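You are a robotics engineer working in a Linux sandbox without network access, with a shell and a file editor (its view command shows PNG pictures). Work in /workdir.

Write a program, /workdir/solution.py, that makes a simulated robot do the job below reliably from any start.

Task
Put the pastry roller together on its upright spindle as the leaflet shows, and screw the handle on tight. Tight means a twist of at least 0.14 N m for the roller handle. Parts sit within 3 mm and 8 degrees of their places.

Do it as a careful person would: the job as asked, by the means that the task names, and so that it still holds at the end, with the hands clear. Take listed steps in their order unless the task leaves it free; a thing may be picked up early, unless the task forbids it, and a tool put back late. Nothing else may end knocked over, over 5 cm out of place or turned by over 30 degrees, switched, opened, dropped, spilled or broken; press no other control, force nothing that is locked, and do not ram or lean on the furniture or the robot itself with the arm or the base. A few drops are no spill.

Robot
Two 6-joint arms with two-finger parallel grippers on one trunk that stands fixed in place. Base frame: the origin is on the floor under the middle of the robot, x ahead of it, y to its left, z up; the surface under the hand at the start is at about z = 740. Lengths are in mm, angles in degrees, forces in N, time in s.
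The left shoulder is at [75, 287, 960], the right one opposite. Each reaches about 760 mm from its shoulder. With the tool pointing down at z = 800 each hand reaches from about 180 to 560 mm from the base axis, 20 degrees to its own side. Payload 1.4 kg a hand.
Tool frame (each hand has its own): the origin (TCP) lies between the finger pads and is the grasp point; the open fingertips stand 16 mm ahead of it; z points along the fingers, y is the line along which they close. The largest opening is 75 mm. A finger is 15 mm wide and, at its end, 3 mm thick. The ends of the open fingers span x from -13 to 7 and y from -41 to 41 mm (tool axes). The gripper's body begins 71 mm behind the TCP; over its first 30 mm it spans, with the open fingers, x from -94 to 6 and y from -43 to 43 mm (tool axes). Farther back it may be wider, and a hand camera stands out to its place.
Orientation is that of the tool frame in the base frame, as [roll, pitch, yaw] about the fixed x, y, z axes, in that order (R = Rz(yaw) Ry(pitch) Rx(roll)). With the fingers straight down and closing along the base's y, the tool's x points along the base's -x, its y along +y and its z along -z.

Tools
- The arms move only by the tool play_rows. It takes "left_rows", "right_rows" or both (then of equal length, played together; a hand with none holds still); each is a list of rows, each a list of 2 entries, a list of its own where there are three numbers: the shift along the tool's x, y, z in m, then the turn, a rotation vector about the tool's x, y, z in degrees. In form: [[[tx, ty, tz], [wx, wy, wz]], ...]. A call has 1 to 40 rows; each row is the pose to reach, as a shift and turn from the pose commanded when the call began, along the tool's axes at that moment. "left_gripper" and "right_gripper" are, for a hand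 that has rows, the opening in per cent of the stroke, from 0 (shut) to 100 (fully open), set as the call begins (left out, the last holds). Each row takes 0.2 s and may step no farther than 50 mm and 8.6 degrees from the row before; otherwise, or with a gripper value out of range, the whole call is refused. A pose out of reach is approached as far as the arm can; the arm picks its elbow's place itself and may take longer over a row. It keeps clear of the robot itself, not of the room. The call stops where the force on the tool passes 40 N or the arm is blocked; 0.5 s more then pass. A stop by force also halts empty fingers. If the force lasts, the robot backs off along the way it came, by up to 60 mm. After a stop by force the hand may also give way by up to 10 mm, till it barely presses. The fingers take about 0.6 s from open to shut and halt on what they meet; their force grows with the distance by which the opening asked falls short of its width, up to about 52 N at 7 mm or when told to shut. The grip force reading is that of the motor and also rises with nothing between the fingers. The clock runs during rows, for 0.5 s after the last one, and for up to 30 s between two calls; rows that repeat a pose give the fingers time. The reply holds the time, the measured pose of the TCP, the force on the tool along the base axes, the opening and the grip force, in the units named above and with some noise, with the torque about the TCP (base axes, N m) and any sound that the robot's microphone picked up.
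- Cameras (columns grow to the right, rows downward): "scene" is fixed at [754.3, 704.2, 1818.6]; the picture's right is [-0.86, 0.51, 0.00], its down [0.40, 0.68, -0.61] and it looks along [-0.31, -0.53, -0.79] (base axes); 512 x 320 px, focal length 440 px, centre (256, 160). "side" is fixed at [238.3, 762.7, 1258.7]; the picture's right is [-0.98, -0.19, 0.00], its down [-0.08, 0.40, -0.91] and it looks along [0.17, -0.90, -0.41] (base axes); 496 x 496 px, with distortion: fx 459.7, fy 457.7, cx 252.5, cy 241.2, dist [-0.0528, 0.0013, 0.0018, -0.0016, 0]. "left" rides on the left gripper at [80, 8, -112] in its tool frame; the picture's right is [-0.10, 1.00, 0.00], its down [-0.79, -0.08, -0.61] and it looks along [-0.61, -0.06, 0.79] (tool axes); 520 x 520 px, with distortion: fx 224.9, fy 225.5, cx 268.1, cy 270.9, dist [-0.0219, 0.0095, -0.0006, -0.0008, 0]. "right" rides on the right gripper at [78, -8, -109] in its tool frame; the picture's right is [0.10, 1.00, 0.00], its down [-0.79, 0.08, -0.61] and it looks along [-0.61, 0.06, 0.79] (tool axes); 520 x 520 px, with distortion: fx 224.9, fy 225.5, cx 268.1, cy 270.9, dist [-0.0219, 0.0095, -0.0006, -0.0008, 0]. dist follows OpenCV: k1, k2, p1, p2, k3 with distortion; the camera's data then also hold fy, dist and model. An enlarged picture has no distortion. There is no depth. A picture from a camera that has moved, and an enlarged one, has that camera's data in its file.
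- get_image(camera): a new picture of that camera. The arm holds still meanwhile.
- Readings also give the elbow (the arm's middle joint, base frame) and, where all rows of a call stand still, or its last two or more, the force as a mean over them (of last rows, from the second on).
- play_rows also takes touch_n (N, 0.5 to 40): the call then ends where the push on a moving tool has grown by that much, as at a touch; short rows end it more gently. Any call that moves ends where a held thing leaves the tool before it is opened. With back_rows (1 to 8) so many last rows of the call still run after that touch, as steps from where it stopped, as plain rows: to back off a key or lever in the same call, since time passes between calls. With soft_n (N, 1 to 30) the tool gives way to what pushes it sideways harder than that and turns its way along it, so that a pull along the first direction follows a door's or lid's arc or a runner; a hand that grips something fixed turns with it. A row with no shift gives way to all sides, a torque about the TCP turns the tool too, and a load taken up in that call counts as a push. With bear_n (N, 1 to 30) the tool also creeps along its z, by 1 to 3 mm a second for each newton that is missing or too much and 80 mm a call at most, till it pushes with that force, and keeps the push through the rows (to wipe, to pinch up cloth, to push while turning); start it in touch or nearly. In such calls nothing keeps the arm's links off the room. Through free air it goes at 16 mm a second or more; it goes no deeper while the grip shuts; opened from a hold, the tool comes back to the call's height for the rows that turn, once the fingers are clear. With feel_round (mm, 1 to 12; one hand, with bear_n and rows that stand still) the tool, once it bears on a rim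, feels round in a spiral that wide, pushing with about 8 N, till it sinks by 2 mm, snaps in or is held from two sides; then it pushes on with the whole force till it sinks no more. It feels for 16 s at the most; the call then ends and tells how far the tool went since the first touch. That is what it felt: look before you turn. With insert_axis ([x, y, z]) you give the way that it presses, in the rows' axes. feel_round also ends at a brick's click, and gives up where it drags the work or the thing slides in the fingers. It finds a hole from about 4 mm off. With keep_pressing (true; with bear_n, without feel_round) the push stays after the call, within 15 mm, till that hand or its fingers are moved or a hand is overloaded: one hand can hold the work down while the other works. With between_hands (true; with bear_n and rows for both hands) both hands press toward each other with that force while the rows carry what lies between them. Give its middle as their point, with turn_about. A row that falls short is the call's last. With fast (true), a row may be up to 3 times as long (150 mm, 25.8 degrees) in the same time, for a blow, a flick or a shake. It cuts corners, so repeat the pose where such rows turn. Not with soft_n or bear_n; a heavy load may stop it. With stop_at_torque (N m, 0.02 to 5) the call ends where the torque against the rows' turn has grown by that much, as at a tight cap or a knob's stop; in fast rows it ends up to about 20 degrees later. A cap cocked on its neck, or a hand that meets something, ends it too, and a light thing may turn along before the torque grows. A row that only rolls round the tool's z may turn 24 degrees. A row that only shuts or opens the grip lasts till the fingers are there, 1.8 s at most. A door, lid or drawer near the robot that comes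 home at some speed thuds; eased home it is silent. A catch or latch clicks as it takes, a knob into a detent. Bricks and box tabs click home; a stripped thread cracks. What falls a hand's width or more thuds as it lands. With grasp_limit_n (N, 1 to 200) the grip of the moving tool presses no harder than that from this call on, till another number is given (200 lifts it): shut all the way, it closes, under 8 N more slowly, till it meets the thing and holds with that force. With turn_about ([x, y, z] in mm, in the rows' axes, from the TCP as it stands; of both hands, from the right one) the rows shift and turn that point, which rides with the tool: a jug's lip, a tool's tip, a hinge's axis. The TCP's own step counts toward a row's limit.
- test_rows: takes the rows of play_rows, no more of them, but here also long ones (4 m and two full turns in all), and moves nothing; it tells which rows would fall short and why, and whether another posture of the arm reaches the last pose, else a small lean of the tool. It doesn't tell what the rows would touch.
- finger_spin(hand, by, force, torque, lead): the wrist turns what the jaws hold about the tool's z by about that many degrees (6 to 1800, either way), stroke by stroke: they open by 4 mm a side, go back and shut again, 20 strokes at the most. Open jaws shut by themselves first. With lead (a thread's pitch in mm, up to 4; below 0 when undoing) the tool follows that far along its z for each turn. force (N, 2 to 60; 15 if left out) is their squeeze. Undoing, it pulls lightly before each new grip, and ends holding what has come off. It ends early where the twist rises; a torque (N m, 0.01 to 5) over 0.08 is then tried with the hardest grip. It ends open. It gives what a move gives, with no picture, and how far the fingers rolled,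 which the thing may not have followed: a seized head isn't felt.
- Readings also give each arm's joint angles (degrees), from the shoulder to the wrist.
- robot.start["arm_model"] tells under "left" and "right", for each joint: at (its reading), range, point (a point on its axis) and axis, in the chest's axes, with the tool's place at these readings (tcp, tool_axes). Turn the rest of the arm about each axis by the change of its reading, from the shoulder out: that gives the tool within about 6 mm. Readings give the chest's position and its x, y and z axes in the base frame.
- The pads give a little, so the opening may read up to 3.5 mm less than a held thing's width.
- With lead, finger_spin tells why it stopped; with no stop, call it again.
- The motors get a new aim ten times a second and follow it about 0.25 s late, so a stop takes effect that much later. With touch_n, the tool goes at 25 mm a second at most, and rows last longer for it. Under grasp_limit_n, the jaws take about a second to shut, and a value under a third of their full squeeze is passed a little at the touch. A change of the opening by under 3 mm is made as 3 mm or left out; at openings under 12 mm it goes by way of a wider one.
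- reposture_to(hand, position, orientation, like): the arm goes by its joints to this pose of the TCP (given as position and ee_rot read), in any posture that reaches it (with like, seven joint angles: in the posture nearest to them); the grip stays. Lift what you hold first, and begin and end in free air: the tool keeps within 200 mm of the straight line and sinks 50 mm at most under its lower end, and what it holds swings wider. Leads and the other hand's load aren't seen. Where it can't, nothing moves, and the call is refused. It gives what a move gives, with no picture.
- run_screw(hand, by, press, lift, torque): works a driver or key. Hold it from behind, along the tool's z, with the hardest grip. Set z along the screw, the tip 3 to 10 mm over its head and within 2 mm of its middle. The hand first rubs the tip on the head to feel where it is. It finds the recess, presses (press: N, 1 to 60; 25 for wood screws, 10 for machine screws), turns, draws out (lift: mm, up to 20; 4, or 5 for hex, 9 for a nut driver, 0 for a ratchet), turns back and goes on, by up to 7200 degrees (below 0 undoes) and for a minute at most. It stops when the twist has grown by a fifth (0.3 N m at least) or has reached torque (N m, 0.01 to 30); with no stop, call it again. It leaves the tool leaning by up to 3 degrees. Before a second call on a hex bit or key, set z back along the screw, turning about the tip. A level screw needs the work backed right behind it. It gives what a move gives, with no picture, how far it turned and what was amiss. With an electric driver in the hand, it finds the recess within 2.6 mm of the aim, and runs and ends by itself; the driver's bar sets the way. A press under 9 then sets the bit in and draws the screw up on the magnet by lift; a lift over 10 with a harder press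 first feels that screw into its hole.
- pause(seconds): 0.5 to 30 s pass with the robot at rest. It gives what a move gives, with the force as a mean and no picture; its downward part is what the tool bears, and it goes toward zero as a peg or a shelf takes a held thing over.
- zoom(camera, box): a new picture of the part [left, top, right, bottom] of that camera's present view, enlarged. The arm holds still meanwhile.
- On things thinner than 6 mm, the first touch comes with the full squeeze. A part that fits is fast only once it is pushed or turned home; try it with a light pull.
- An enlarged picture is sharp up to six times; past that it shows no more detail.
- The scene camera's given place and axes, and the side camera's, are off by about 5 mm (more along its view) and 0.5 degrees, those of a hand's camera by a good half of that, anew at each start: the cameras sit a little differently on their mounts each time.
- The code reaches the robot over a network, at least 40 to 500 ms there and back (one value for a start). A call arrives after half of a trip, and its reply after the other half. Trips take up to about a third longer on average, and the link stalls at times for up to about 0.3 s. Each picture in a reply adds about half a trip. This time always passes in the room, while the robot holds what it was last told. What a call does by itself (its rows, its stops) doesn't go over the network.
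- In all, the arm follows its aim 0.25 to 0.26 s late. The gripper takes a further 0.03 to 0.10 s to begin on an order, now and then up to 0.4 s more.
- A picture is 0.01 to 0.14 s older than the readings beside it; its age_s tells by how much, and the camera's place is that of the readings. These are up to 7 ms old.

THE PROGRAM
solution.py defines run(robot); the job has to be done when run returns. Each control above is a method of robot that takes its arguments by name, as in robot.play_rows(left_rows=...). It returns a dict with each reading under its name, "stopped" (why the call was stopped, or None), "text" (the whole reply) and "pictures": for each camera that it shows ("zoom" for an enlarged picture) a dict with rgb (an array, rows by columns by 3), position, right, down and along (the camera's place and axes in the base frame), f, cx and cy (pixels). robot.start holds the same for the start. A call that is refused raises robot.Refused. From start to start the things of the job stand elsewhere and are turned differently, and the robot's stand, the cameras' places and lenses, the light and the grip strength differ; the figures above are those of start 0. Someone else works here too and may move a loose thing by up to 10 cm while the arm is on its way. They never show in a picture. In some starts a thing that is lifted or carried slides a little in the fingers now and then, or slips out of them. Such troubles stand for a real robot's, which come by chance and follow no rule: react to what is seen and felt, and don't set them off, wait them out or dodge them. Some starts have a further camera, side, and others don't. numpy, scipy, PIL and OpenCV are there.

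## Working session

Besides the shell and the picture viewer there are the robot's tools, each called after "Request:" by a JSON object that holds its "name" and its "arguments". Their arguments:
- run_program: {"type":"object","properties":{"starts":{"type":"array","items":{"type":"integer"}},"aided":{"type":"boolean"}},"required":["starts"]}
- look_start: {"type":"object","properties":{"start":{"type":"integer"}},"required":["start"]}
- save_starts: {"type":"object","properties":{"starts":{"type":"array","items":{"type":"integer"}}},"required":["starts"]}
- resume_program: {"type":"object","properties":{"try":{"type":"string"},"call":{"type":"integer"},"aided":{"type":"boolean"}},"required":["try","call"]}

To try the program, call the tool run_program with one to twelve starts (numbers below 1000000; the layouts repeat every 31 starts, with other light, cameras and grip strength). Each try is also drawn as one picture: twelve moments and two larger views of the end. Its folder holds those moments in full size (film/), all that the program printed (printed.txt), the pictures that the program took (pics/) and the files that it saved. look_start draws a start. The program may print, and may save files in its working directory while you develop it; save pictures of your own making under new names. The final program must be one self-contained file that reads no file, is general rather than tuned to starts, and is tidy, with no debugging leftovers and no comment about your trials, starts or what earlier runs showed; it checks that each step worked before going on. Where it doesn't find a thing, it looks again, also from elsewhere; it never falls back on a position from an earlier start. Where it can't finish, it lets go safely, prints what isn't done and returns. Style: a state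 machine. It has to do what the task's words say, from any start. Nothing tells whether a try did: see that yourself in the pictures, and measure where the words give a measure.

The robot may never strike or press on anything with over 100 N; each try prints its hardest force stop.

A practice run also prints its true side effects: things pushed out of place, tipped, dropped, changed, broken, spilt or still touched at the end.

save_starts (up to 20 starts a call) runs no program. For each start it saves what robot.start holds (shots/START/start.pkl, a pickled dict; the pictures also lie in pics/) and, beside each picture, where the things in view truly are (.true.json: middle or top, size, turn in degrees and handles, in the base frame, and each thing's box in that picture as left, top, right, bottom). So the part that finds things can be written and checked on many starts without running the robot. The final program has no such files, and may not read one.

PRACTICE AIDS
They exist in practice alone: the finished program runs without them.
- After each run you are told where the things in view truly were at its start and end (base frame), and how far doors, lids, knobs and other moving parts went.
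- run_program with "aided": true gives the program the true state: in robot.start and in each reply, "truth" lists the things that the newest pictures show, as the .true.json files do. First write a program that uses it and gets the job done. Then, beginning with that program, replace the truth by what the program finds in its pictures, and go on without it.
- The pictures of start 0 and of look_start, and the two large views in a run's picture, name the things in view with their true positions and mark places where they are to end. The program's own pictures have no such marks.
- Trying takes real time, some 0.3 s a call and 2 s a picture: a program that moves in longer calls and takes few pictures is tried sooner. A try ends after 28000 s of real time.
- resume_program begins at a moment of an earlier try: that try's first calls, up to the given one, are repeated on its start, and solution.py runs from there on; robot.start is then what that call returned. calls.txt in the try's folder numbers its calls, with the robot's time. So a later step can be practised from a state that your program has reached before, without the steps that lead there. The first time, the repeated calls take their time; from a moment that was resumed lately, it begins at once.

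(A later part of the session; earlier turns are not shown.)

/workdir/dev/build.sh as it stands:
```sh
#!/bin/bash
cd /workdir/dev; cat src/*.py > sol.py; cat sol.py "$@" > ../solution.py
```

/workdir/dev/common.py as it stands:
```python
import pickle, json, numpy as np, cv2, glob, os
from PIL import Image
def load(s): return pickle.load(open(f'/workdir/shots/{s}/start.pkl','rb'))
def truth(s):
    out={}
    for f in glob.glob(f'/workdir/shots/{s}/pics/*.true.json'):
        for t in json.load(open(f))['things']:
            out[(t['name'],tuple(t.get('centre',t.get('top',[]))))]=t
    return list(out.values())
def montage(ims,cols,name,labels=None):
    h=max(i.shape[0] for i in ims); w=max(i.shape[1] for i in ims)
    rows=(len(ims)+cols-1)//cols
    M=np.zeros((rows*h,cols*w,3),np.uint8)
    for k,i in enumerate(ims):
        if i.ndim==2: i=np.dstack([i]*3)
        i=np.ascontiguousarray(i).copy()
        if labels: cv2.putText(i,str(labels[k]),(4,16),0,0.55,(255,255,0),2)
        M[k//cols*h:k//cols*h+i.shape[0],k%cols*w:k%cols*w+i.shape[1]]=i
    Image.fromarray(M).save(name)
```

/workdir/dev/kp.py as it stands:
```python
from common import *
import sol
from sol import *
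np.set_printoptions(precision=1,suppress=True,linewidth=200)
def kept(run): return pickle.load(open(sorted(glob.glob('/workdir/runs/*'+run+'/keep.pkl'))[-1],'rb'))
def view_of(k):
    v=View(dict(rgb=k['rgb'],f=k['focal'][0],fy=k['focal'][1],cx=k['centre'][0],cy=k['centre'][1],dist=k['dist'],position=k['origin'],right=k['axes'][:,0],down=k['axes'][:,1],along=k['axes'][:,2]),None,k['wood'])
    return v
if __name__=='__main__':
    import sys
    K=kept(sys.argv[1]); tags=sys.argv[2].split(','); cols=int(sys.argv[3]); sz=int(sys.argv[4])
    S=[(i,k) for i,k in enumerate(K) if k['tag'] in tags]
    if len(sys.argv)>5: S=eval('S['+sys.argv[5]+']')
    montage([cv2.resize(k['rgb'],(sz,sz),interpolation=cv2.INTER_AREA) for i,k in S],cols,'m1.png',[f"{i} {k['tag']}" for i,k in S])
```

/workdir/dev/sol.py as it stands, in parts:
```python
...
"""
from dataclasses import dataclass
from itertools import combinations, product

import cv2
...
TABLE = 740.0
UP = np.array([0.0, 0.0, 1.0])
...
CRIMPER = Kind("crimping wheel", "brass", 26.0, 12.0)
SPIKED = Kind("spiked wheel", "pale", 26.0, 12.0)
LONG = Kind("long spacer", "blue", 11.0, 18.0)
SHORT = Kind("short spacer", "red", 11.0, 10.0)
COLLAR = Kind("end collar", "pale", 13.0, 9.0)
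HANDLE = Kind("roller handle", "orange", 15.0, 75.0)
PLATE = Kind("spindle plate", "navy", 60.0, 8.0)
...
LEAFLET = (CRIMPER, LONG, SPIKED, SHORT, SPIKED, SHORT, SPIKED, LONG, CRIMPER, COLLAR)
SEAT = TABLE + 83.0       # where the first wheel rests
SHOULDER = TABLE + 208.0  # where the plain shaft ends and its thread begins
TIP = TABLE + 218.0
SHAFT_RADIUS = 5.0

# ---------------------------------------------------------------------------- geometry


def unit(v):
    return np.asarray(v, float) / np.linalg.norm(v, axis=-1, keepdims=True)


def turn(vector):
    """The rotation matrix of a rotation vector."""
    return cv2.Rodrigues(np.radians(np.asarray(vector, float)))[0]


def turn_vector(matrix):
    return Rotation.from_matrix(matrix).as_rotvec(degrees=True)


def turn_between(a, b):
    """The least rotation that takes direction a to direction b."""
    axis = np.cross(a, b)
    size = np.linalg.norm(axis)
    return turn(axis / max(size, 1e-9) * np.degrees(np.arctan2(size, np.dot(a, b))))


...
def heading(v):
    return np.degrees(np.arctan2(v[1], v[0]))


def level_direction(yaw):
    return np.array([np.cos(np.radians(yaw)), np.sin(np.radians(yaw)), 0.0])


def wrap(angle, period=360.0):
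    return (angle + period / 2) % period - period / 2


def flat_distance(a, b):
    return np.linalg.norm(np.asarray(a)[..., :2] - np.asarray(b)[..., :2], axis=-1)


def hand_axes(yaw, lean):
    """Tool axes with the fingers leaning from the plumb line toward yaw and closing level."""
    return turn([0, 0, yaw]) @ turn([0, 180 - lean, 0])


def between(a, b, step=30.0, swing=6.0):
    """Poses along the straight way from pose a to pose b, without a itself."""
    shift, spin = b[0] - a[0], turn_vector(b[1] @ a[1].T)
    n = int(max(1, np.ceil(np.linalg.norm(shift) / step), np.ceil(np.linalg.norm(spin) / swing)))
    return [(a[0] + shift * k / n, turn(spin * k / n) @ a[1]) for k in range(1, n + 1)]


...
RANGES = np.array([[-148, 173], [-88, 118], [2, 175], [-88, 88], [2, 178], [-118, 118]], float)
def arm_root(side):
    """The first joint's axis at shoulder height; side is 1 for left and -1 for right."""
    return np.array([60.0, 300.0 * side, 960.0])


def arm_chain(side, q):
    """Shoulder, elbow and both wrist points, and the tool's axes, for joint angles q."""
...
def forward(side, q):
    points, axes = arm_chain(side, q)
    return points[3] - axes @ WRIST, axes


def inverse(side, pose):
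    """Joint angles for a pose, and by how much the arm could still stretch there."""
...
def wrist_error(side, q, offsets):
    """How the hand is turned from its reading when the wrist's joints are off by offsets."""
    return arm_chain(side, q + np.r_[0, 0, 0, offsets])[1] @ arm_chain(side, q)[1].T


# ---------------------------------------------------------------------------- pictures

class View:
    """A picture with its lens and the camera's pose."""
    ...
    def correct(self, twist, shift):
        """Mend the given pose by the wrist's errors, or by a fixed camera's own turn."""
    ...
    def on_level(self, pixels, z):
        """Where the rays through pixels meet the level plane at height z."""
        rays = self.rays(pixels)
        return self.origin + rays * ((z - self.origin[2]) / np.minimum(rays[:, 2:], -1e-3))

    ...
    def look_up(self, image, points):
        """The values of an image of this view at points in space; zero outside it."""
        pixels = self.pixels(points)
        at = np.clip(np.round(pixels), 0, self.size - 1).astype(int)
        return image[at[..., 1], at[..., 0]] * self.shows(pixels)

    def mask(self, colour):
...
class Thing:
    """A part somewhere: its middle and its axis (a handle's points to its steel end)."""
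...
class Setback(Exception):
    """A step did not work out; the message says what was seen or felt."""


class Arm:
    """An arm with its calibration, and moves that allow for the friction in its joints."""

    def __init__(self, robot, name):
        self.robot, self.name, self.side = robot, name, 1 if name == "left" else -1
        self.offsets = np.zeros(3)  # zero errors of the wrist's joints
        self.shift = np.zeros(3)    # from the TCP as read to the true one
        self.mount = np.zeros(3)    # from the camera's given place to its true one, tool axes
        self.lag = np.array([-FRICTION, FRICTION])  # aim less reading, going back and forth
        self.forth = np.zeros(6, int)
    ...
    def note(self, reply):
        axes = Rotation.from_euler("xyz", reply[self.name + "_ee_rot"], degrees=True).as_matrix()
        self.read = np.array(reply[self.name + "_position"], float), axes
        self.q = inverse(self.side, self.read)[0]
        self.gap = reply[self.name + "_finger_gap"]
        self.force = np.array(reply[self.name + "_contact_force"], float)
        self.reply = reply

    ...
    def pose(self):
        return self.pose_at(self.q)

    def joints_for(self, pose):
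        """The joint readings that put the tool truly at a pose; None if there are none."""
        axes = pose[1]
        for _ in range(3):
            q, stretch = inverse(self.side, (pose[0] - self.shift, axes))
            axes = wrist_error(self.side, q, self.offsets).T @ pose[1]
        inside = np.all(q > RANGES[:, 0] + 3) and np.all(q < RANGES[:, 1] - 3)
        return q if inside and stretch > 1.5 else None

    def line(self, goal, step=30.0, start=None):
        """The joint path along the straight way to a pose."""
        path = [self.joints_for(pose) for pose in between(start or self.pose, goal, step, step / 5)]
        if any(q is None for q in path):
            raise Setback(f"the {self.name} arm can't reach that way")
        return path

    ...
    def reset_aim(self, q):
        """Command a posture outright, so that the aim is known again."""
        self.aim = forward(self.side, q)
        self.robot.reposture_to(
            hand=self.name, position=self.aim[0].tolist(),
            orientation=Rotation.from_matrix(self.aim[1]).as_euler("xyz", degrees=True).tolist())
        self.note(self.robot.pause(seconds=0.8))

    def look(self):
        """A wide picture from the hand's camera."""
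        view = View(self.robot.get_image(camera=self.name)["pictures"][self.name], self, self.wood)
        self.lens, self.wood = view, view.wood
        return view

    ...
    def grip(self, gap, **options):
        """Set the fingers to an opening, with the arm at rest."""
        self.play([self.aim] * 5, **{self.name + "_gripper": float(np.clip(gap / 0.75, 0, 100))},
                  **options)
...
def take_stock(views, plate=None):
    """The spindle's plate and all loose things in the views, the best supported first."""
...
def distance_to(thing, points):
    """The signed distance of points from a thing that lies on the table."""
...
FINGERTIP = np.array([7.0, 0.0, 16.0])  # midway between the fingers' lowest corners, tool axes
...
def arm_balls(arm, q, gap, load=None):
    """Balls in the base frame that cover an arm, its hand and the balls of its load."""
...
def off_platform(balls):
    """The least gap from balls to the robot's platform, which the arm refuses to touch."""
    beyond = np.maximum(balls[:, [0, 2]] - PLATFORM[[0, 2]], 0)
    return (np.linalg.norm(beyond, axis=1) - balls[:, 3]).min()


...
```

View /workdir/dev/m1.png

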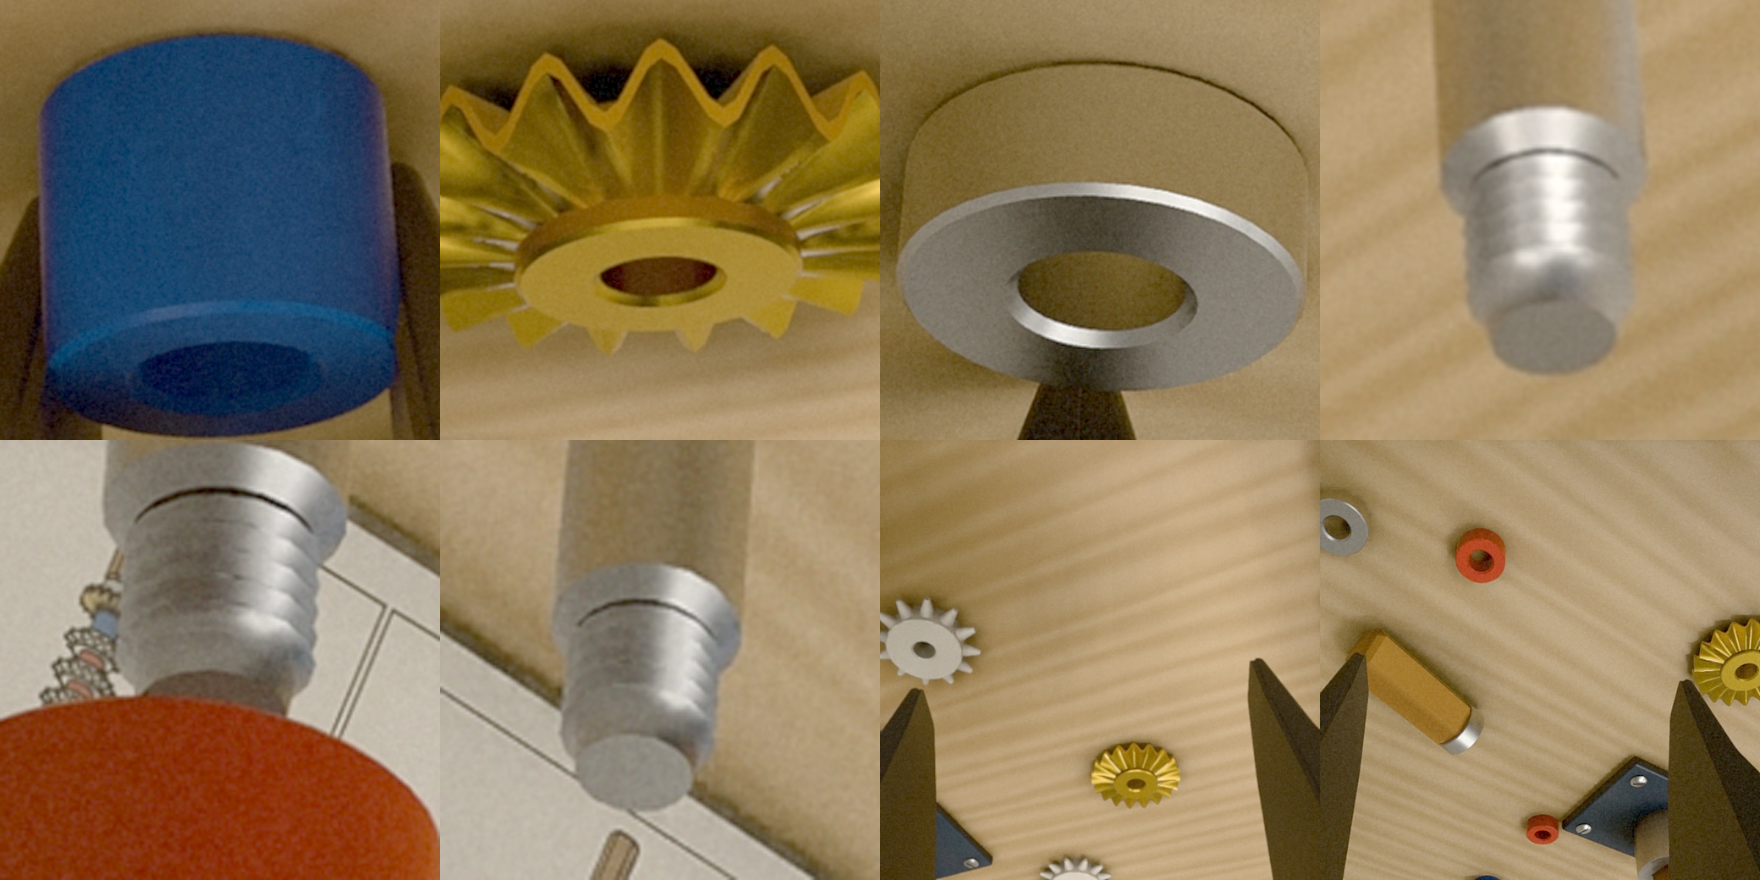

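```bash
cd /workdir/dev; cat > src/b_zoom.py <<'EOF'
# ---------------------------------------------------------------------------- close looks
# A shape is an array of short pieces of edge, each five points in space.

ALONG_PIECE = np.linspace(-0.4, 0.4, 5)


def arc(frame, radius, z, middle=0.0, span=360.0):
    """An arc round a frame's z axis; its angle counts from the frame's x axis."""
    count = int(np.clip(np.radians(span) * radius / 3.5, 3, 14))
    steps = (np.arange(count)[:, None] + 0.5 + ALONG_PIECE) / count - 0.5
    angle = np.radians(middle + span * steps)
    local = np.dstack([radius * np.cos(angle), radius * np.sin(angle), np.full(angle.shape, z)])
    return frame[0] + local @ frame[1].T


def stroke(frame, a, b, count):
    steps = (np.arange(count)[:, None] + 0.5 + ALONG_PIECE) / count
    return frame[0] + (np.array(a) + steps[..., None] * np.subtract(b, a)) @ frame[1].T


def walls(view, frame, radius, low, high, count):
    """The two lines along which a cylinder's wall turns out of sight."""
    x = radius ** 2 / ((view.origin - frame[0]) @ frame[1][:, 0])
    y = np.sqrt(radius ** 2 - x ** 2)
    return np.concatenate([stroke(frame, (x, way * y, low), (x, way * y, high), count)
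                           for way in (1, -1)])


def facing(view, point, axis):
    """A frame at a point with z along an axis and x toward the camera."""
    y = unit(np.cross(axis, view.origin - point))
    return point, np.array([np.cross(y, axis), y, axis]).T


def ring_shape(view, kind, point, axis):
    frame, top = facing(view, point, axis), kind.height / 2
    if kind is CRIMPER:
        parts = [arc(frame, 12.5, top), arc(frame, 13, top - 0.5, 0, 180), arc(frame, 5.9, top),
                 arc(frame, 5.3, top - 0.6, 180, 150)]
    elif kind is SPIKED:
        parts = [arc(frame, 17.8, top), arc(frame, 5.4, top)]
    else:
        parts = [arc(frame, kind.radius - 0.5, top), arc(frame, kind.radius, top - 0.5, 0, 170),
                 arc(frame, kind.radius, 0.3 - top, 0, 160), arc(frame, 6.0, top),
                 arc(frame, 5.3, top - 0.7, 180, 150),
                 walls(view, frame, kind.radius, 1 - top, top - 1, int(kind.height / 3))]
    return np.concatenate(parts)


def tip_shape(view, point, axis):
    frame = facing(view, point, axis)
    return np.concatenate([arc(frame, 2.9, 0), arc(frame, SHAFT_RADIUS, -11, 0, 170),
                           arc(frame, 4.0, -10, 0, 120), walls(view, frame, 3.85, -8, -2, 2),
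                           walls(view, frame, SHAFT_RADIUS, -42, -12, 9)])


def finger_shape(pose, gap):
    outline = [(-14, 0, 6.5), (-5, 0, 16), (7, 0, 16), (7, 1.5, 16), (7, 4.2, 6)]
    corners = [(np.array(outline) + [0, gap / 2, 0]) * [1, way, 1] for way in (1, -1)]
    return np.concatenate([stroke(pose, a, b, count) for side in corners
                           for a, b, count in zip(side, side[1:], (2, 4, 2, 4))])


def edge_strength(view, blur, pixels, normals):
    """How clearly, from 0 to 1, the picture has an edge along each piece."""
    image = cv2.GaussianBlur(np.sqrt(view.rgb.astype(np.float32)), (0, 0), blur)
    at = pixels.reshape(len(pixels), -1, 2).astype(np.float32)
    slope = sum(cv2.remap(cv2.Sobel(image, -1, 1 - k, k), at, None, cv2.INTER_LINEAR)
                .reshape(*pixels.shape[:3], 3) * normals[..., k, None] for k in (0, 1))
    step = np.linalg.norm(slope.mean(axis=2), axis=-1) * blur / 3.2
    return step / (step + 0.7)


def fit_shape(view, shape, reach, distance):
    """The numbers x for which shape(x) lies best on the picture's edges, and how well it does.

    x holds a shift across, up and along the line of sight, and then any turns; reach holds
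    how far each may go.
    """
    reach, x = np.array(reach, float), np.zeros(len(reach))
    scale = view.focal[0] / distance
    wide = [2 * int(r / 0.6) + 1 for r in reach[:2]] + [3] + [1] * (len(x) - 3)
    stages = [(0.45, reach * np.r_[1, 1, [0.6] * (len(x) - 2)], wide)]
    for blur, side, share in ((0.25, 0.6, 0.8), (0.14, 0.25, 0.25), (0.12, 0.08, 0.08)):
        stages.append((blur, np.r_[side, side, share * reach[2:]], [5, 5, 7] + [5] * (len(x) - 3)))
    for blur, spans, counts in stages:
        pixels = view.pixels(shape(x))
        slopes = np.array([view.pixels(shape(x + one)) - pixels for one in np.eye(len(x))])
        normals = unit(np.gradient(pixels, axis=1))[..., ::-1] * [1, -1]
        tries = np.array(list(product(*[np.linspace(-span, span, count) * (count > 1)
                                        for span, count in zip(spans, counts)])))
        strength = edge_strength(view, max(blur * scale, 0.8),
                                 pixels + np.tensordot(tries, slopes, 1), normals).mean(axis=1)
        best = np.argmax(strength - 0.002 * (((x + tries) / reach) ** 2).sum(axis=1))
        x = x + tries[best]
    return x, strength[best]


def fit_upright(view, shape, point, axis, reach):
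    """Fit shape(point, axis) near a guess: the point, the axis and the fit's strength."""
    sight = unit(point - view.origin)
    across = unit(np.cross(sight, axis))
    ways = np.array([across, np.cross(across, sight), sight])
    turns = np.array([across, np.cross(across, axis)])

    def placed(x):
        return point + x[:3] @ ways, turn(x[3:] @ turns) @ axis

    x, strength = fit_shape(view, lambda x: shape(*placed(x)), reach,
                            np.linalg.norm(point - view.origin))
    return *placed(x), strength


def fit_ring(view, kind, point, axis, reach):
    return fit_upright(view, lambda p, a: ring_shape(view, kind, p, a), point, axis,
                       (reach, reach, 10, 5, 3))


def fit_tip(view, point, reach):
    return fit_upright(view, lambda p, a: tip_shape(view, p, a), point, UP,
                       (reach, reach, 12, 0.3, 3))


def fit_fingers(view, pose, gap):
    """How far the fingertips show from where they should, and the fit's strength."""
    sight = unit(pose[0] + pose[1] @ FINGERTIP - view.origin)
    ways = np.array([pose[1][:, 1], np.cross(pose[1][:, 1], sight), sight])
    x, strength = fit_shape(view, lambda x: finger_shape((pose[0] + x @ ways, pose[1]), gap),
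                            (7, 7, 7), 146.0)
    return x @ ways, strength


EOF
cat > t11.py <<'EOF'
from kp import *
import time,sys
K=kept(sys.argv[1]); KN={k.name:k for k in (CRIMPER,SPIKED,LONG,SHORT,COLLAR)}
def draw(v,shapes,box=None,sz=440):
    im=(255*(v.rgb/255.)**0.6).astype('u1'); P=v.pixels(np.concatenate(shapes)).reshape(-1,2)
    lo,hi=P.min(0),P.max(0); c=(lo+hi)/2; h=(hi-lo).max()/2+12; s=sz/(2*h)
    M=np.array([[s,0,sz/2-s*c[0]],[0,s,sz/2-s*c[1]]]); im=cv2.warpAffine(im,M,(sz,sz),flags=cv2.INTER_CUBIC)
    for p in P: cv2.circle(im,tuple(np.round((M@[*p,1])*16).astype(int)),12,(0,255,0),-1,cv2.LINE_AA,4)
    return im
if __name__=='__main__':
  ims=[];lab=[];mount={}
  for i,k in enumerate(K):
    if k['tag'] not in('fingers','hoverzoom','touch','above'): continue
    v=view_of(k); t0=time.time(); p,R=k['pose']
    if k['tag']=='fingers':
        R=k['read'][1]; p=k['read'][0]
        d,s=fit_fingers(v,(p,R),75); mount[k['name']]=-d@R; print(i,'mount',-d@R,s); ims.append(draw(v,[finger_shape((p+d,R),75)[:12]])); lab.append(i); continue
    kind=KN[k['kind']]; v.origin=v.origin+R@mount[k['name']]
    if k['tag']=='above':
        if kind is COLLAR: continue
        c,a,s=fit_ring(v,kind,p+R@k['local'],UP,9); tp,ta,ts=fit_tip(v,np.array([433.3,-34,958]),14)
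        T=k['truth']; ring=min([np.array(t['centre']) for t in T if t['name']==kind.name],key=lambda x:-x[2]); sp=[np.array(t['centre']) for t in T if 'spindle' in t['name']][0]+[0,0,105]
        f=unit((tp-v.origin)*[1,1,0]); F=np.array([f,np.cross(UP,f),UP])
        print(i,kind.name,'local',(c-p)@R,'axis',F@a*57,round(s,2),'tip',tp,F@ta*57,round(ts,2),'ERR',F@((c-tp)-(ring-sp)),round(time.time()-t0,2))
        if i%2: ims.append(draw(v,[tip_shape(v,tp,ta)])); lab.append(i)
        continue
    g=v.on_level([[260,260]],TABLE+kind.height/2)[0]
    c,a,s=fit_ring(v,kind,g,UP,12); f=unit((c-v.origin)*[1,1,0]); F=np.array([f,np.cross(UP,f),UP])
    print(i,k['tag'],kind.name,c-kind.height/2*UP,'axis',F@a*57,round(s,2),'to fingertip',F@(c-kind.height/2*UP-p-R@FINGERTIP))
    if k['tag']=='touch': ims.append(draw(v,[ring_shape(v,kind,c,a)])); lab.append(i)
  montage(ims,4,'m1.png',lab)
EOF
./build.sh; python t11.py 014_start0
```

```text
6 mount [ 3.4  3.3 -1. ] 0.8283724530176334
12 mount [ 4.9  3.  -5.3] 0.6373137309850305
14 hoverzoom crimping wheel [447.2 155.3 739. ] axis [ 0.8  0.6 57. ] 0.65 to fingertip [  6.9   2.9 -45.9]
15 touch crimping wheel [448.6 153.5 737.1] axis [ 0.2  0.3 57. ] 0.65 to fingertip [ 5.5  3.4 -1.5]
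17 crimping wheel local [ 1.7 -0.1 13.1] axis [ 1.4  0.3 57. ] 0.65 tip [442.4 -31.5 959.6] [ 0.   0.9 57. ] 0.61 ERR [-1.5  0.4  0.4] 0.38
18 crimping wheel local [ 2.2 -0.1 13. ] axis [ 1.2  0.4 57. ] 0.66 tip [443.2 -29.7 959.5] [ 0.1  1.1 57. ] 0.61 ERR [-0.8  0.6  1. ] 0.39
22 hoverzoom long spacer [353.7  28.8 739.9] axis [-0.2  1.1 57. ] 0.71 to fingertip [  6.8   5.8 -45.3]
23 touch long spacer [353.9  28.8 739.3] axis [-0.2  0.8 57. ] 0.74 to fingertip [-4.4  2.7 -1.8]
25 long spacer local [ 7.6 -0.   7.1] axis [ 0.4 -0.  57. ] 0.67 tip [444.  -29.4 959.8] [ 0.1  0.9 57. ] 0.61 ERR [ 2.   0.4 -0.4] 0.49
26 long spacer local [ 7.6 -0.1  6.8] axis [ 1.   0.5 57. ] 0.69 tip [443.8 -30.5 959.5] [ 0.1  1.1 57. ] 0.6 ERR [ 0.7  0.6 -0. ] 0.49
30 hoverzoom spiked wheel [529.9  64.5 739.5] axis [-0.2  0.6 57. ] 0.73 to fingertip [  7.1   4.7 -48. ]
31 touch spiked wheel [529.5  65.4 738.5] axis [-0.2  0.5 57. ] 0.66 to fingertip [-0.7  3.3 -1.7]
33 spiked wheel local [8.1 0.7 8.7] axis [ 0.6  0.7 57. ] 0.61 tip [441.7 -30.9 959.8] [ 0.1  0.9 57. ] 0.6 ERR [-2.7  0.4  0.7] 0.31
34 spiked wheel local [8.6 0.7 8.1] axis [ 1.4  0.9 57. ] 0.61 tip [443.1 -30.2 959.1] [ 0.1  1.2 57. ] 0.61 ERR [-3.7 -0.   1.3] 0.31
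38 hoverzoom short spacer [ 302.  -228.   744.9] axis [-0.4  0.2 57. ] 0.7 to fingertip [ -1.3   6.2 -37.2]
39 touch short spacer [ 302.7 -226.7  744.1] axis [-0.8 -0.1 57. ] 0.68 to fingertip [-4.5  4.1 -3. ]
41 short spacer local [11.5 -0.7 11.5] axis [-0.4 -0.6 57. ] 0.72 tip [425.6 -29.2 965.1] [-0.1 -0.4 57. ] 0.69 ERR [ 0.4 -0.  -0.1] 0.46
42 short spacer local [11.9 -0.4 11.5] axis [ 0.2  0.3 57. ] 0.72 tip [427.1 -30.8 963.9] [ 0.  -0.3 57. ] 0.66 ERR [-1.5 -0.4  0.2] 0.47
46 hoverzoom end collar [ 317.9 -289.7  743.6] axis [-0.8  0.9 57. ] 0.72 to fingertip [ -4.    0.9 -37.7]
47 touch end collar [ 317.7 -289.8  743.6] axis [-0.6  0.5 57. ] 0.77 to fingertip [-3.7  1.7 -3.3]
```

View /workdir/dev/m1.png

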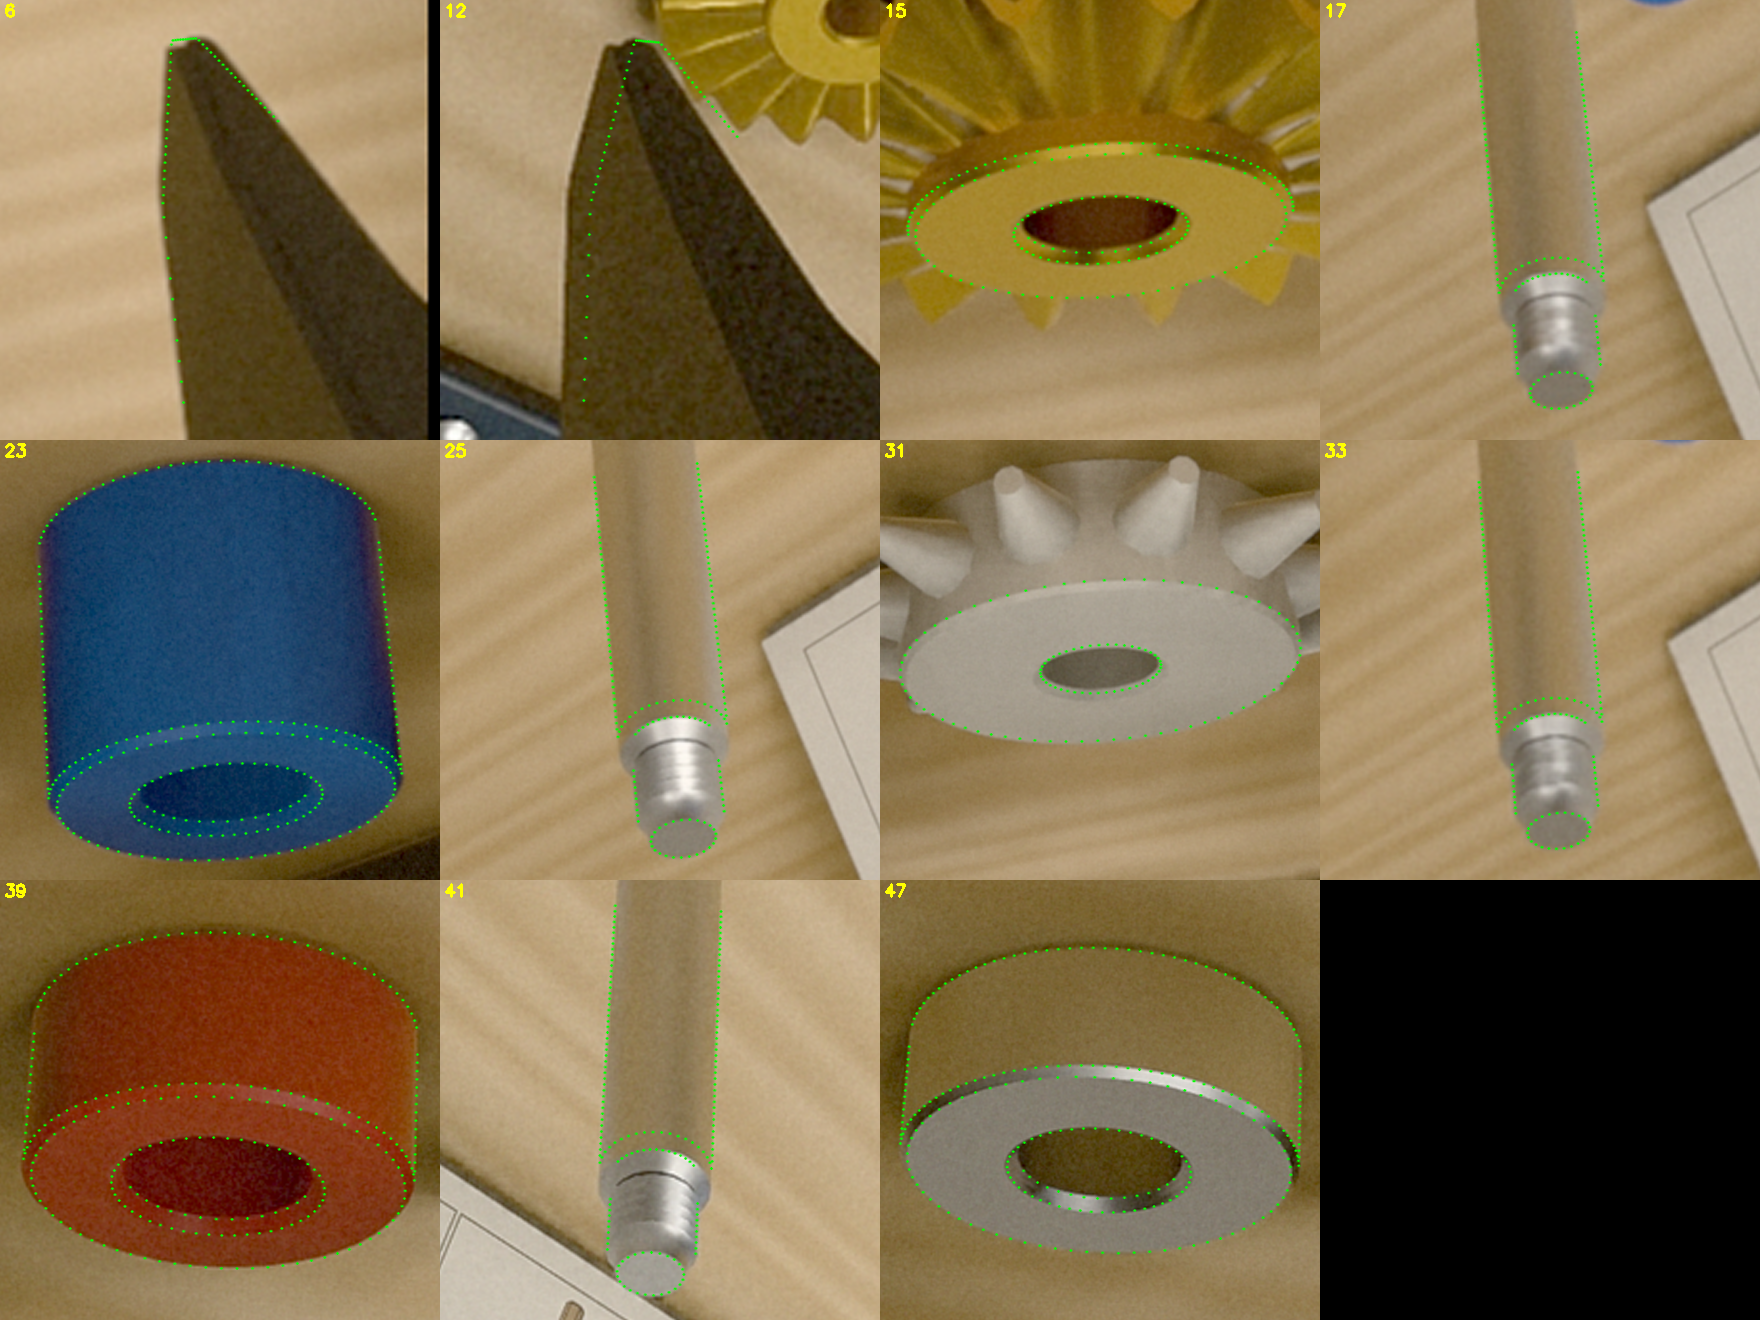

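```bash
cd /workdir/dev; python - <<'EOF'
s=open('src/b_zoom.py').read()
a=s.index("    wide = [2 * int(r / 0.6)"); b=s.index("        strength = edge_strength(")
s=s[:a]+'''    for blur, side, share in ((0.45, None, 1.0), (0.25, 0.6, 0.7), (0.14, 0.25, 0.25), (0.12, 0.08, 0.08)):
        pixels = view.pixels(shape(x))
        slopes = np.array([view.pixels(shape(x + one)) - pixels for one in np.eye(len(x))])
        normals = unit(np.gradient(pixels, axis=1))[..., ::-1] * [1, -1]
        if side:
            spans, halves = np.r_[side, side, share * reach[2:]], [2, 2, 3] + [2] * (len(x) - 3)
        else:
            sweep = reach * np.linalg.norm(slopes, axis=-1).mean(axis=(1, 2)) / scale
            spans, halves = 0.9 * reach, np.round(sweep / 0.7).astype(int) * (np.arange(len(x)) < 3)
        tries = np.array(list(product(*[span * np.arange(-half, half + 1) / max(half, 1)
                                        for span, half in zip(spans, halves)])))
'''+s[b:]
s=s.replace('''    return np.concatenate([arc(frame, 2.9, 0), arc(frame, SHAFT_RADIUS, -11, 0, 170),
                           arc(frame, 4.0, -10, 0, 120), walls(view, frame, 3.85, -8, -2, 2),
                           walls(view, frame, SHAFT_RADIUS, -42, -12, 9)])''','''    return np.concatenate([arc(frame, D[0], 0), arc(frame, SHAFT_RADIUS, D[1], 0, 170),
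                           arc(frame, D[2], D[3], 0, 120), walls(view, frame, D[4], -7, -2, 2),
                           walls(view, frame, SHAFT_RADIUS, -42, -11, 9)])''')
s=s.replace("ALONG_PIECE =","D=[2.9,-9.3,3.8,-8,3.85]\nALONG_PIECE =")
open('src/b_zoom.py','w').write(s)
EOF
./build.sh; cat > t12.py <<'EOF'
from kp import *
K=kept('014_start0'); S=[]
for i in (17,18,25,26,33,34,41,42):
    v=view_of(K[i]); p,a,s=fit_tip(v,np.array([433.3,-34,958]),14); S.append([v,p,a])
def sc(v,shape,blur=1.0):
    px=v.pixels(shape); n=unit(np.gradient(px,axis=1))[...,::-1]*[1,-1]
    return edge_strength(v,blur,px[None],n).mean()
for it in range(2):
  for j,step in enumerate([.05,.1,.05,.1,.04]):
    c=D[j]+step*np.arange(-6,7); r=[]
    for x in c: D[j]=x; r.append(np.mean([sc(v,tip_shape(v,p,a)) for v,p,a in S]))
    D[j]=c[np.argmax(r)]
  for s in S: s[1],s[2],st=fit_tip(s[0],s[1],2)
  print(np.round(D,2).tolist(),st,[s[1] for s in S])
for i in (6,12):
    k=K[i]; d,s=fit_fingers(view_of(k),k['read'],75); print(-d@k['read'][1],s)
EOF
python t12.py | sed 's/array//g'
cat > t13.py <<'EOF'
from common import *
from sol import *
import types
np.set_printoptions(precision=0,suppress=True,linewidth=200)
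rob=types.SimpleNamespace(start=load(0)); A=[Arm(rob,'left'),Arm(rob,'right')]; a=A[1]
for rad in (380,450,520,600):
    P=arm_root(-1)*[1,1,0]+rad*level_direction(35)+1000*UP; o=[]
    for lean in (45,60,70,80,90,100,110,120,130):
        ok=[d for d in range(-120,121,5) if a.joints_for((P,hand_axes(35+d,lean))) is not None]
        o.append(f"{lean}:{(min(ok),max(ok)) if ok else None}")
    print(rad,*o)
for s in range(31):
    T=truth(s); h=[t for t in T if 'handle' in t['name']]
    if not h: continue
    h=h[0]; P=np.array(h['centre'],float); ax=level_direction(h['yaw']+180); best={}
    for a in A:
        for flip in (0,180):
            for lean in range(-25,56,5):
                for roll in (0,15,-15,30,-30):
                  for mis in (0,20,-20):
                    R=turn(roll*ax)@hand_axes(heading(-ax)+flip+mis,lean)
                    if a.joints_for((P,R)) is not None and a.joints_for((P+45*UP,R)) is not None and off_platform(arm_balls(a,a.joints_for((P,R)),50))>3:
                        k=(abs(mis)>0,abs(roll),flip>0 or lean>25,abs(lean)); best[k]=(a.name[0],flip,lean,roll,mis)
    print(s,P[:2],round(min(flat_distance(P,arm_root(x.side)) for x in A)),best[min(best)] if best else None,end=' | ')
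EOF
python t13.py
```

```text
[3.0, -9.2, 3.9, -8.0, 3.93] 0.7376618893536966 [([442.8, -36.3, 960.3]), ([444.1, -35. , 959.9]), ([444.9, -34.7, 960.2]), ([444.8, -36. , 959.7]), ([442.9, -36.5, 959.9]), ([444.6, -36.2, 958.7]), ([433.9, -26.9, 962.2]), ([434.5, -29.5, 962.1])]
[3.0, -9.3, 3.95, -8.0, 3.97] 0.7399847478099864 [([443.1, -36.5, 960. ]), ([444.5, -35.4, 959.6]), ([445.2, -34.9, 960. ]), ([444.9, -36.1, 959.7]), ([443.1, -36.7, 959.8]), ([444.7, -36.2, 958.7]), ([434.1, -26.7, 962. ]), ([434.7, -29.3, 961.9])]
[ 3.4  3.3 -0.9] 0.8284588542052799
[ 6.3  3.7 -8.1] 0.7956634331994287
380 45:(-80, 80) 60:(-75, 75) 70:(-70, 70) 80:(-65, 65) 90:(-55, 55) 100:None 110:None 120:None 130:None
450 45:(-70, 70) 60:(-75, 75) 70:(-70, 70) 80:(-70, 70) 90:(-60, 60) 100:(-25, 25) 110:None 120:None 130:None
520 45:(-60, 60) 60:(-65, 65) 70:(-70, 70) 80:(-70, 70) 90:(-65, 65) 100:(-50, 50) 110:None 120:None 130:None
600 45:(-20, 20) 60:(-50, 50) 70:(-55, 55) 80:(-65, 65) 90:(-65, 65) 100:(-60, 60) 110:(-20, 20) 120:None 130:None
0 [ 395. -223.] 344 ('r', 0, -15, 0, 0) | 1 [479.  65.] 480 ('l', 0, 0, 0, 0) | 2 [ 291. -288.] 231 ('r', 0, -5, 0, 0) | 3 [ 524. -320.] 464 ('r', 0, 0, 0, 0) | 4 [ 397. -167.] 362 ('r', 0, 0, 0, 0) | 5 [ 484. -179.] 441 ('r', 0, 0, 0, 0) | 6 [ 626. -117.] 595 ('r', 0, 35, 0, 0) | 7 [546. -49.] 547 ('r', 0, -5, 0, 0) | 8 [ 426. -193.] 381 ('r', 0, 0, 0, 0) | 9 [ 601. -121.] 570 ('r', 0, 0, 15, 0) | 10 [ 533. -165.] 492 ('r', 0, 5, 0, 0) | 11 [ 535. -177.] 491 ('r', 180, 0, 0, 0) | 12 [567. 194.] 518 ('l', 0, 0, 0, 0) | 13 [ 461. -340.] 403 ('r', 0, 0, 0, 0) | 14 [ 540. -362.] 484 ('r', 0, 0, 0, 0) | 15 [541.  14.] 560 ('l', 0, 20, 0, 0) | 16 [ 530. -402.] 481 ('r', 180, 0, 0, 0) | 17 [ 285. -214.] 241 ('r', 0, 0, 0, 0) | 18 [509. 158.] 471 ('l', 0,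 0, 0, 0) | 19 [282.  23.] 355 ('l', 0, 0, 0, 0) | 20 [733. 162.] 687 ('l', 180, 50, -15, 0) | 21 [ 605. -169.] 561 ('r', 0, 20, 0, 0) | 22 [325. -77.] 346 ('r', 0, 0, 0, 0) | 23 [ 462. -148.] 430 ('r', 0, 0, 0, 0) | 24 [ 659. -140.] 620 ('r', 180, -15, -15, 0) | 25 [291. -37.] 350 ('r', 0, 0, 0, 0) | 26 [ 327. -246.] 272 ('r', 0, 0, 0, 0) | 27 [420. -91.] 416 ('r', 0, 0, 0, 0) | 28 [ 529. -397.] 479 ('r', 0, 0, 0, 0) | 29 [ 295. -207.] 253 ('r', 0, 0, 0, 0) | 30 [ 508. -255.] 450 ('r', 0, 0, 0, 0) | 
```

```bash
cd /workdir/dev; python - <<'EOF'
s=open('src/b_zoom.py').read()
s=s.replace("D=[2.9,-9.3,3.8,-8,3.85]\n","")
s=s.replace('''    return np.concatenate([arc(frame, D[0], 0), arc(frame, SHAFT_RADIUS, D[1], 0, 170),
                           arc(frame, D[2], D[3], 0, 120), walls(view, frame, D[4], -7, -2, 2),''','''    return np.concatenate([arc(frame, 3.0, 0), arc(frame, SHAFT_RADIUS, -9.2, 0, 170),
                           arc(frame, 3.95, -8, 0, 120), walls(view, frame, 3.95, -7, -2, 2),''')
s=s.replace("(7, 7, 7), 146.0)","(8, 8, 16), 146.0)")
open('src/b_zoom.py','w').write(s)
s=open('src/a_geom.py').read()
s=s.replace("SHAFT_RADIUS = 5.0\n","SHAFT_RADIUS = 5.0\n\nFINGERTIP = np.array([7.0, 0.0, 16.0])  # midway between the fingers' near corners, tool axes\n")
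s=s.replace("from dataclasses import dataclass\n","from dataclasses import dataclass\nfrom functools import lru_cache\n")
open('src/a_geom.py','w').write(s)
EOF
cat > src/c_arm.py <<'EOF'
# ---------------------------------------------------------------------------- the arms

# A joint's aim less its reading, while the joint turns back and while it turns forth.
TRAILING = np.array([[-0.36, -1.9, -1.1, -1.25, -1.1, -0.75], [0.3, 1.3, 1.05, 1.05, 1.1, 0.75]])


class Setback(Exception):
    """A step did not work out; the message says what was seen or felt."""


class Arm:
    """An arm with its calibration, and moves that allow for the friction in its joints."""

    def __init__(self, robot, name):
        self.robot, self.name, self.side = robot, name, 1 if name == "left" else -1
        self.offsets = np.zeros(3)  # zero errors of the wrist's joints
        self.shift = np.zeros(3)    # from the TCP as read to the true one
        self.mount = np.zeros(3)    # from the camera's given place to its true one, tool axes
        self.lag, self.forth = TRAILING.copy(), np.zeros(6, int)
        self.lens = self.wood = self.tip = None
        self.note(robot.start)
        self.aim, self.aim_known = self.read, False

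    def note(self, reply):
        axes = Rotation.from_euler("xyz", reply[self.name + "_ee_rot"], degrees=True).as_matrix()
        self.read = np.array(reply[self.name + "_position"], float), axes
        self.q = inverse(self.side, self.read)[0]
        self.gap = reply[self.name + "_finger_gap"]
        self.reply = reply

    def pose_at(self, q):
        point, axes = forward(self.side, q)
        return point + self.shift, wrist_error(self.side, q, self.offsets) @ axes

    @property
    def pose(self):
        return self.pose_at(self.q)

    def bearing(self, point):
        return heading(point - arm_root(self.side))

    def joints_for(self, pose, spare=3.0):
        """The joint readings that put the tool truly at a pose; None if there are none."""
        axes = pose[1]
        for _ in range(3):
            q, stretch = inverse(self.side, (pose[0] - self.shift, axes))
            axes = wrist_error(self.side, q, self.offsets).T @ pose[1]
        inside = np.all(q > RANGES[:, 0] + spare) and np.all(q < RANGES[:, 1] - spare)
        return q if inside and stretch > spare / 2 else None

    def line(self, goal, step, start=None):
        """The joint path along the straight way to a pose."""
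        return self.path(between(start or self.pose, goal, step, max(step / 4, 1.0)))

    def path(self, poses):
        path = [self.joints_for(pose, 1.5) for pose in poses]
        if any(q is None for q in path):
            raise Setback(f"the {self.name} arm can't reach that way")
        return path

    def play(self, aims, **options):
        """Command a run of poses, and say whether all were played."""
        steps = [step for a, b in zip([self.aim] + aims, aims) for step in between(a, b, 45.0, 8.0)]
        for first in range(0, len(steps), 40):
            point, axes = self.aim
            rows = [[((p - point) @ axes / 1000).tolist(), turn_vector(axes.T @ r).tolist()]
                    for p, r in steps[first:first + 40]]
            self.note(self.robot.play_rows(**{self.name + "_rows": rows}, **options))
            self.aim = steps[first + len(rows) - 1]
            stopped = self.reply["stopped"]
            # A row that falls short ends the call too, but only the reply's text says so.
            if (stopped or "out of reach" in self.reply["text"]
                    or np.linalg.norm(self.aim[0] - self.read[0]) > 45):
                self.aim, self.aim_known = self.read, "now the measured one" in (stopped or "")
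                return False
        return True

    def follow(self, path, free=False, **options):
        """Go along a joint path, each joint led by as much as it trails; say whether it got there.

        A move through free air also shows by how much the joints trail at present.
        """
        aims, last, run = [], self.q, np.zeros(6)
        for q in path:
            forth = np.where(abs(q - last) > 0.02, q > last, self.forth).astype(int)
            lag = self.lag[forth, range(6)]
            if not aims:
                aims.append(forward(self.side, last + lag))
            aims.append(forward(self.side, q + lag))
            run = np.where(forth == self.forth, run, 0) + abs(q - last)
            last, self.forth = q, forth
        done = self.play(aims + [aims[-1]] * 2, **options)
        if done and free and self.aim_known:
            self.lag[self.forth, range(6)] += 0.6 * np.clip(last - self.q, -1, 1) * (run > 1.2)
        return done

    def move(self, path, **options):
        """Follow a path that should be free."""
        if not self.follow(path, free=True, **options):
            raise Setback(f"the {self.name} arm was held up: "
                          f"{self.reply['stopped'] or 'a pose was out of its reach'}")

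    def shift_by(self, shift, step, **options):
        return self.follow(self.line((self.pose[0] + shift, self.pose[1]), step), **options)

    def reset_aim(self, q):
        """Command a posture outright, so that the aim is known again."""
        aim = forward(self.side, q)
        self.robot.reposture_to(
            hand=self.name, position=aim[0].tolist(),
            orientation=Rotation.from_matrix(aim[1]).as_euler("xyz", degrees=True).tolist())
        self.note(self.robot.pause(seconds=0.8))
        self.aim, self.aim_known = aim, True

    def grip(self, gap, **options):
        """Set the fingers to an opening, with the arm at rest."""
        opening = {self.name + "_gripper": float(np.clip(gap / 0.75, 0, 100))}
        self.play([self.aim] * 6, **opening, **options)

    def look(self):
        """A wide picture from the hand's camera."""
        picture = self.robot.get_image(camera=self.name)["pictures"][self.name]
        self.lens = View(picture, self, self.wood)
        return self.lens

    def zoom(self, points, margin):
        """An enlarged picture that shows some points with a margin round them."""
        (point, axes), (then, then_axes) = self.pose, self.pose_at(self.lens.q)
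        self.lens.correct(self.offsets, self.shift)
        points = then + (np.array(points) - point) @ axes @ then_axes.T
        pixels = self.lens.pixels(points)
        margin *= self.lens.focal[0] / ((points - self.lens.origin) @ self.lens.axes[:, 2]).min()
        half = np.clip(np.ptp(pixels, axis=0).max() / 2 + margin, 44, 255)
        middle = np.clip((pixels.min(axis=0) + pixels.max(axis=0)) / 2, half, self.lens.size - half)
        reply = self.robot.zoom(camera=self.name, box=np.r_[middle - half, middle + half].tolist())
        return View(reply["pictures"]["zoom"], self, self.wood)


EOF
cat > src/e_room.py <<'EOF'
# ---------------------------------------------------------------------------- room to move

FINGER = ((16, -5, 3), (8, -12, 4.5), (-2, -22, 6.5), (-12, -30, 9), (-25, -42, 14),
          (-39, -54, 20), (-52, -82, 25))  # sections: z, farthest x, thickness
PLATFORM = np.array([162.0, 848.0])  # x and z of the front top edge of the robot's own platform


@lru_cache(maxsize=None)
def hand_balls(side, gap):
    """Balls (x, y, z, radius) in the tool frame that cover the hand."""
    balls = [(x, way * (gap / 2 + out), z, 0 if z > -20 else 4)
             for z, far, thickness in FINGER for x in np.linspace(7, far, 3 + (far < -50) * 2)
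             for way in (1, -1) for out in (0, thickness)]
    balls += [(x, y, -75, 16) for x in np.linspace(-82, -7, 5) for y in np.linspace(-32, 32, 4)]
    balls += [(-44, 0, z, 34) for z in range(-100, -201, -25)]
    return np.array(balls + [(10, 0, -122, 12), (35, 0, -122, 12), (60, 0, -122, 12),
                             (86, 7 * side, -121, 20)])


def arm_balls(arm, q, gap, load=np.zeros((0, 4))):
    """Balls in the base frame that cover an arm, its hand and the balls of its load."""
    point, axes = arm.pose_at(q)
    balls = np.r_[hand_balls(arm.side, round(gap)), load]
    balls[:, :3] = point + balls[:, :3] @ axes.T
    joints = arm_chain(arm.side, q)[0]
    links = np.r_[np.linspace(joints[0], joints[1], 4), np.linspace(joints[1], joints[2], 8),
                  np.linspace(joints[2], joints[3], 3)]
    return np.r_[balls, np.c_[links, np.full(len(links), 46.0)]]


def off_platform(arm, balls):
    """The least gap from an arm's balls to the robot's platform, which it refuses to come near."""
    beyond = np.maximum((balls[:, :3] - arm.shift - 12 * UP)[:, [0, 2]] - PLATFORM, 0)
    return (np.linalg.norm(beyond, axis=1) - balls[:, 3]).min()


def signed_distance(mask):
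    return ndimage.distance_transform_edt(~mask) - ndimage.distance_transform_edt(mask)


class Bench:
    """What stands on the table, and how much room it leaves."""
    CELL, CORNER, CELLS = 4.0, np.array([100.0, -700.0]), (220, 350)
    CLUTTER_HEIGHT = 45.0

    def __init__(self):
        self.plate, self.things, self.stack = None, [], []
        self.bare = np.zeros(self.CELLS, bool)
        self.clutter = self.backdrop = np.zeros(self.CELLS)
        cells = np.moveaxis(np.indices(self.CELLS), 0, -1) * self.CELL + self.CORNER
        self.grid = np.dstack([cells, np.full(self.CELLS, TABLE)])

    @property
    def top(self):
        """The height of the stack's top on the spindle."""
        return SEAT + sum(kind.height for kind in self.stack)

    def on_spindle(self, z):
        return np.r_[self.plate.point[:2], z]

    def chart(self, views):
        """Chart as clutter all that is neither bare table nor a known thing.

        Clutter well behind the spindle, such as the leaflet, is taken to rise steeply.
        """
        for view in views:
            self.bare |= view.look_up(view.mask("wood"), self.grid)
        for thing in self.things + [self.plate]:
            self.bare |= distance_to(thing, self.grid) < 22
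        clutter = ndimage.binary_opening(~self.bare, np.ones((3, 3)))
        self.clutter = signed_distance(clutter) * self.CELL
        behind = ndimage.binary_opening(clutter & (self.grid[..., 0] > self.plate.point[0] + 130),
                                        np.ones((10, 10)))
        self.backdrop = signed_distance(behind) * self.CELL

    def charted(self, chart, points):
        cells = np.round((points[..., :2] - self.CORNER) / self.CELL)
        cells = np.clip(cells, 0, np.array(self.CELLS) - 1).astype(int)
        return chart[cells[..., 0], cells[..., 1]]

    def room(self, balls, but=None):
        """The least gap from balls to the spindle, the clutter and all things but one."""
        points, height = balls[:, :3], balls[:, 2] - TABLE
        gaps = [np.maximum(self.charted(self.clutter, points), height - self.CLUTTER_HEIGHT),
                0.93 * self.charted(self.backdrop, points) + 0.37 * height]
        gaps += [distance_to(thing, points) for thing in self.things + [self.plate] if thing is not but]
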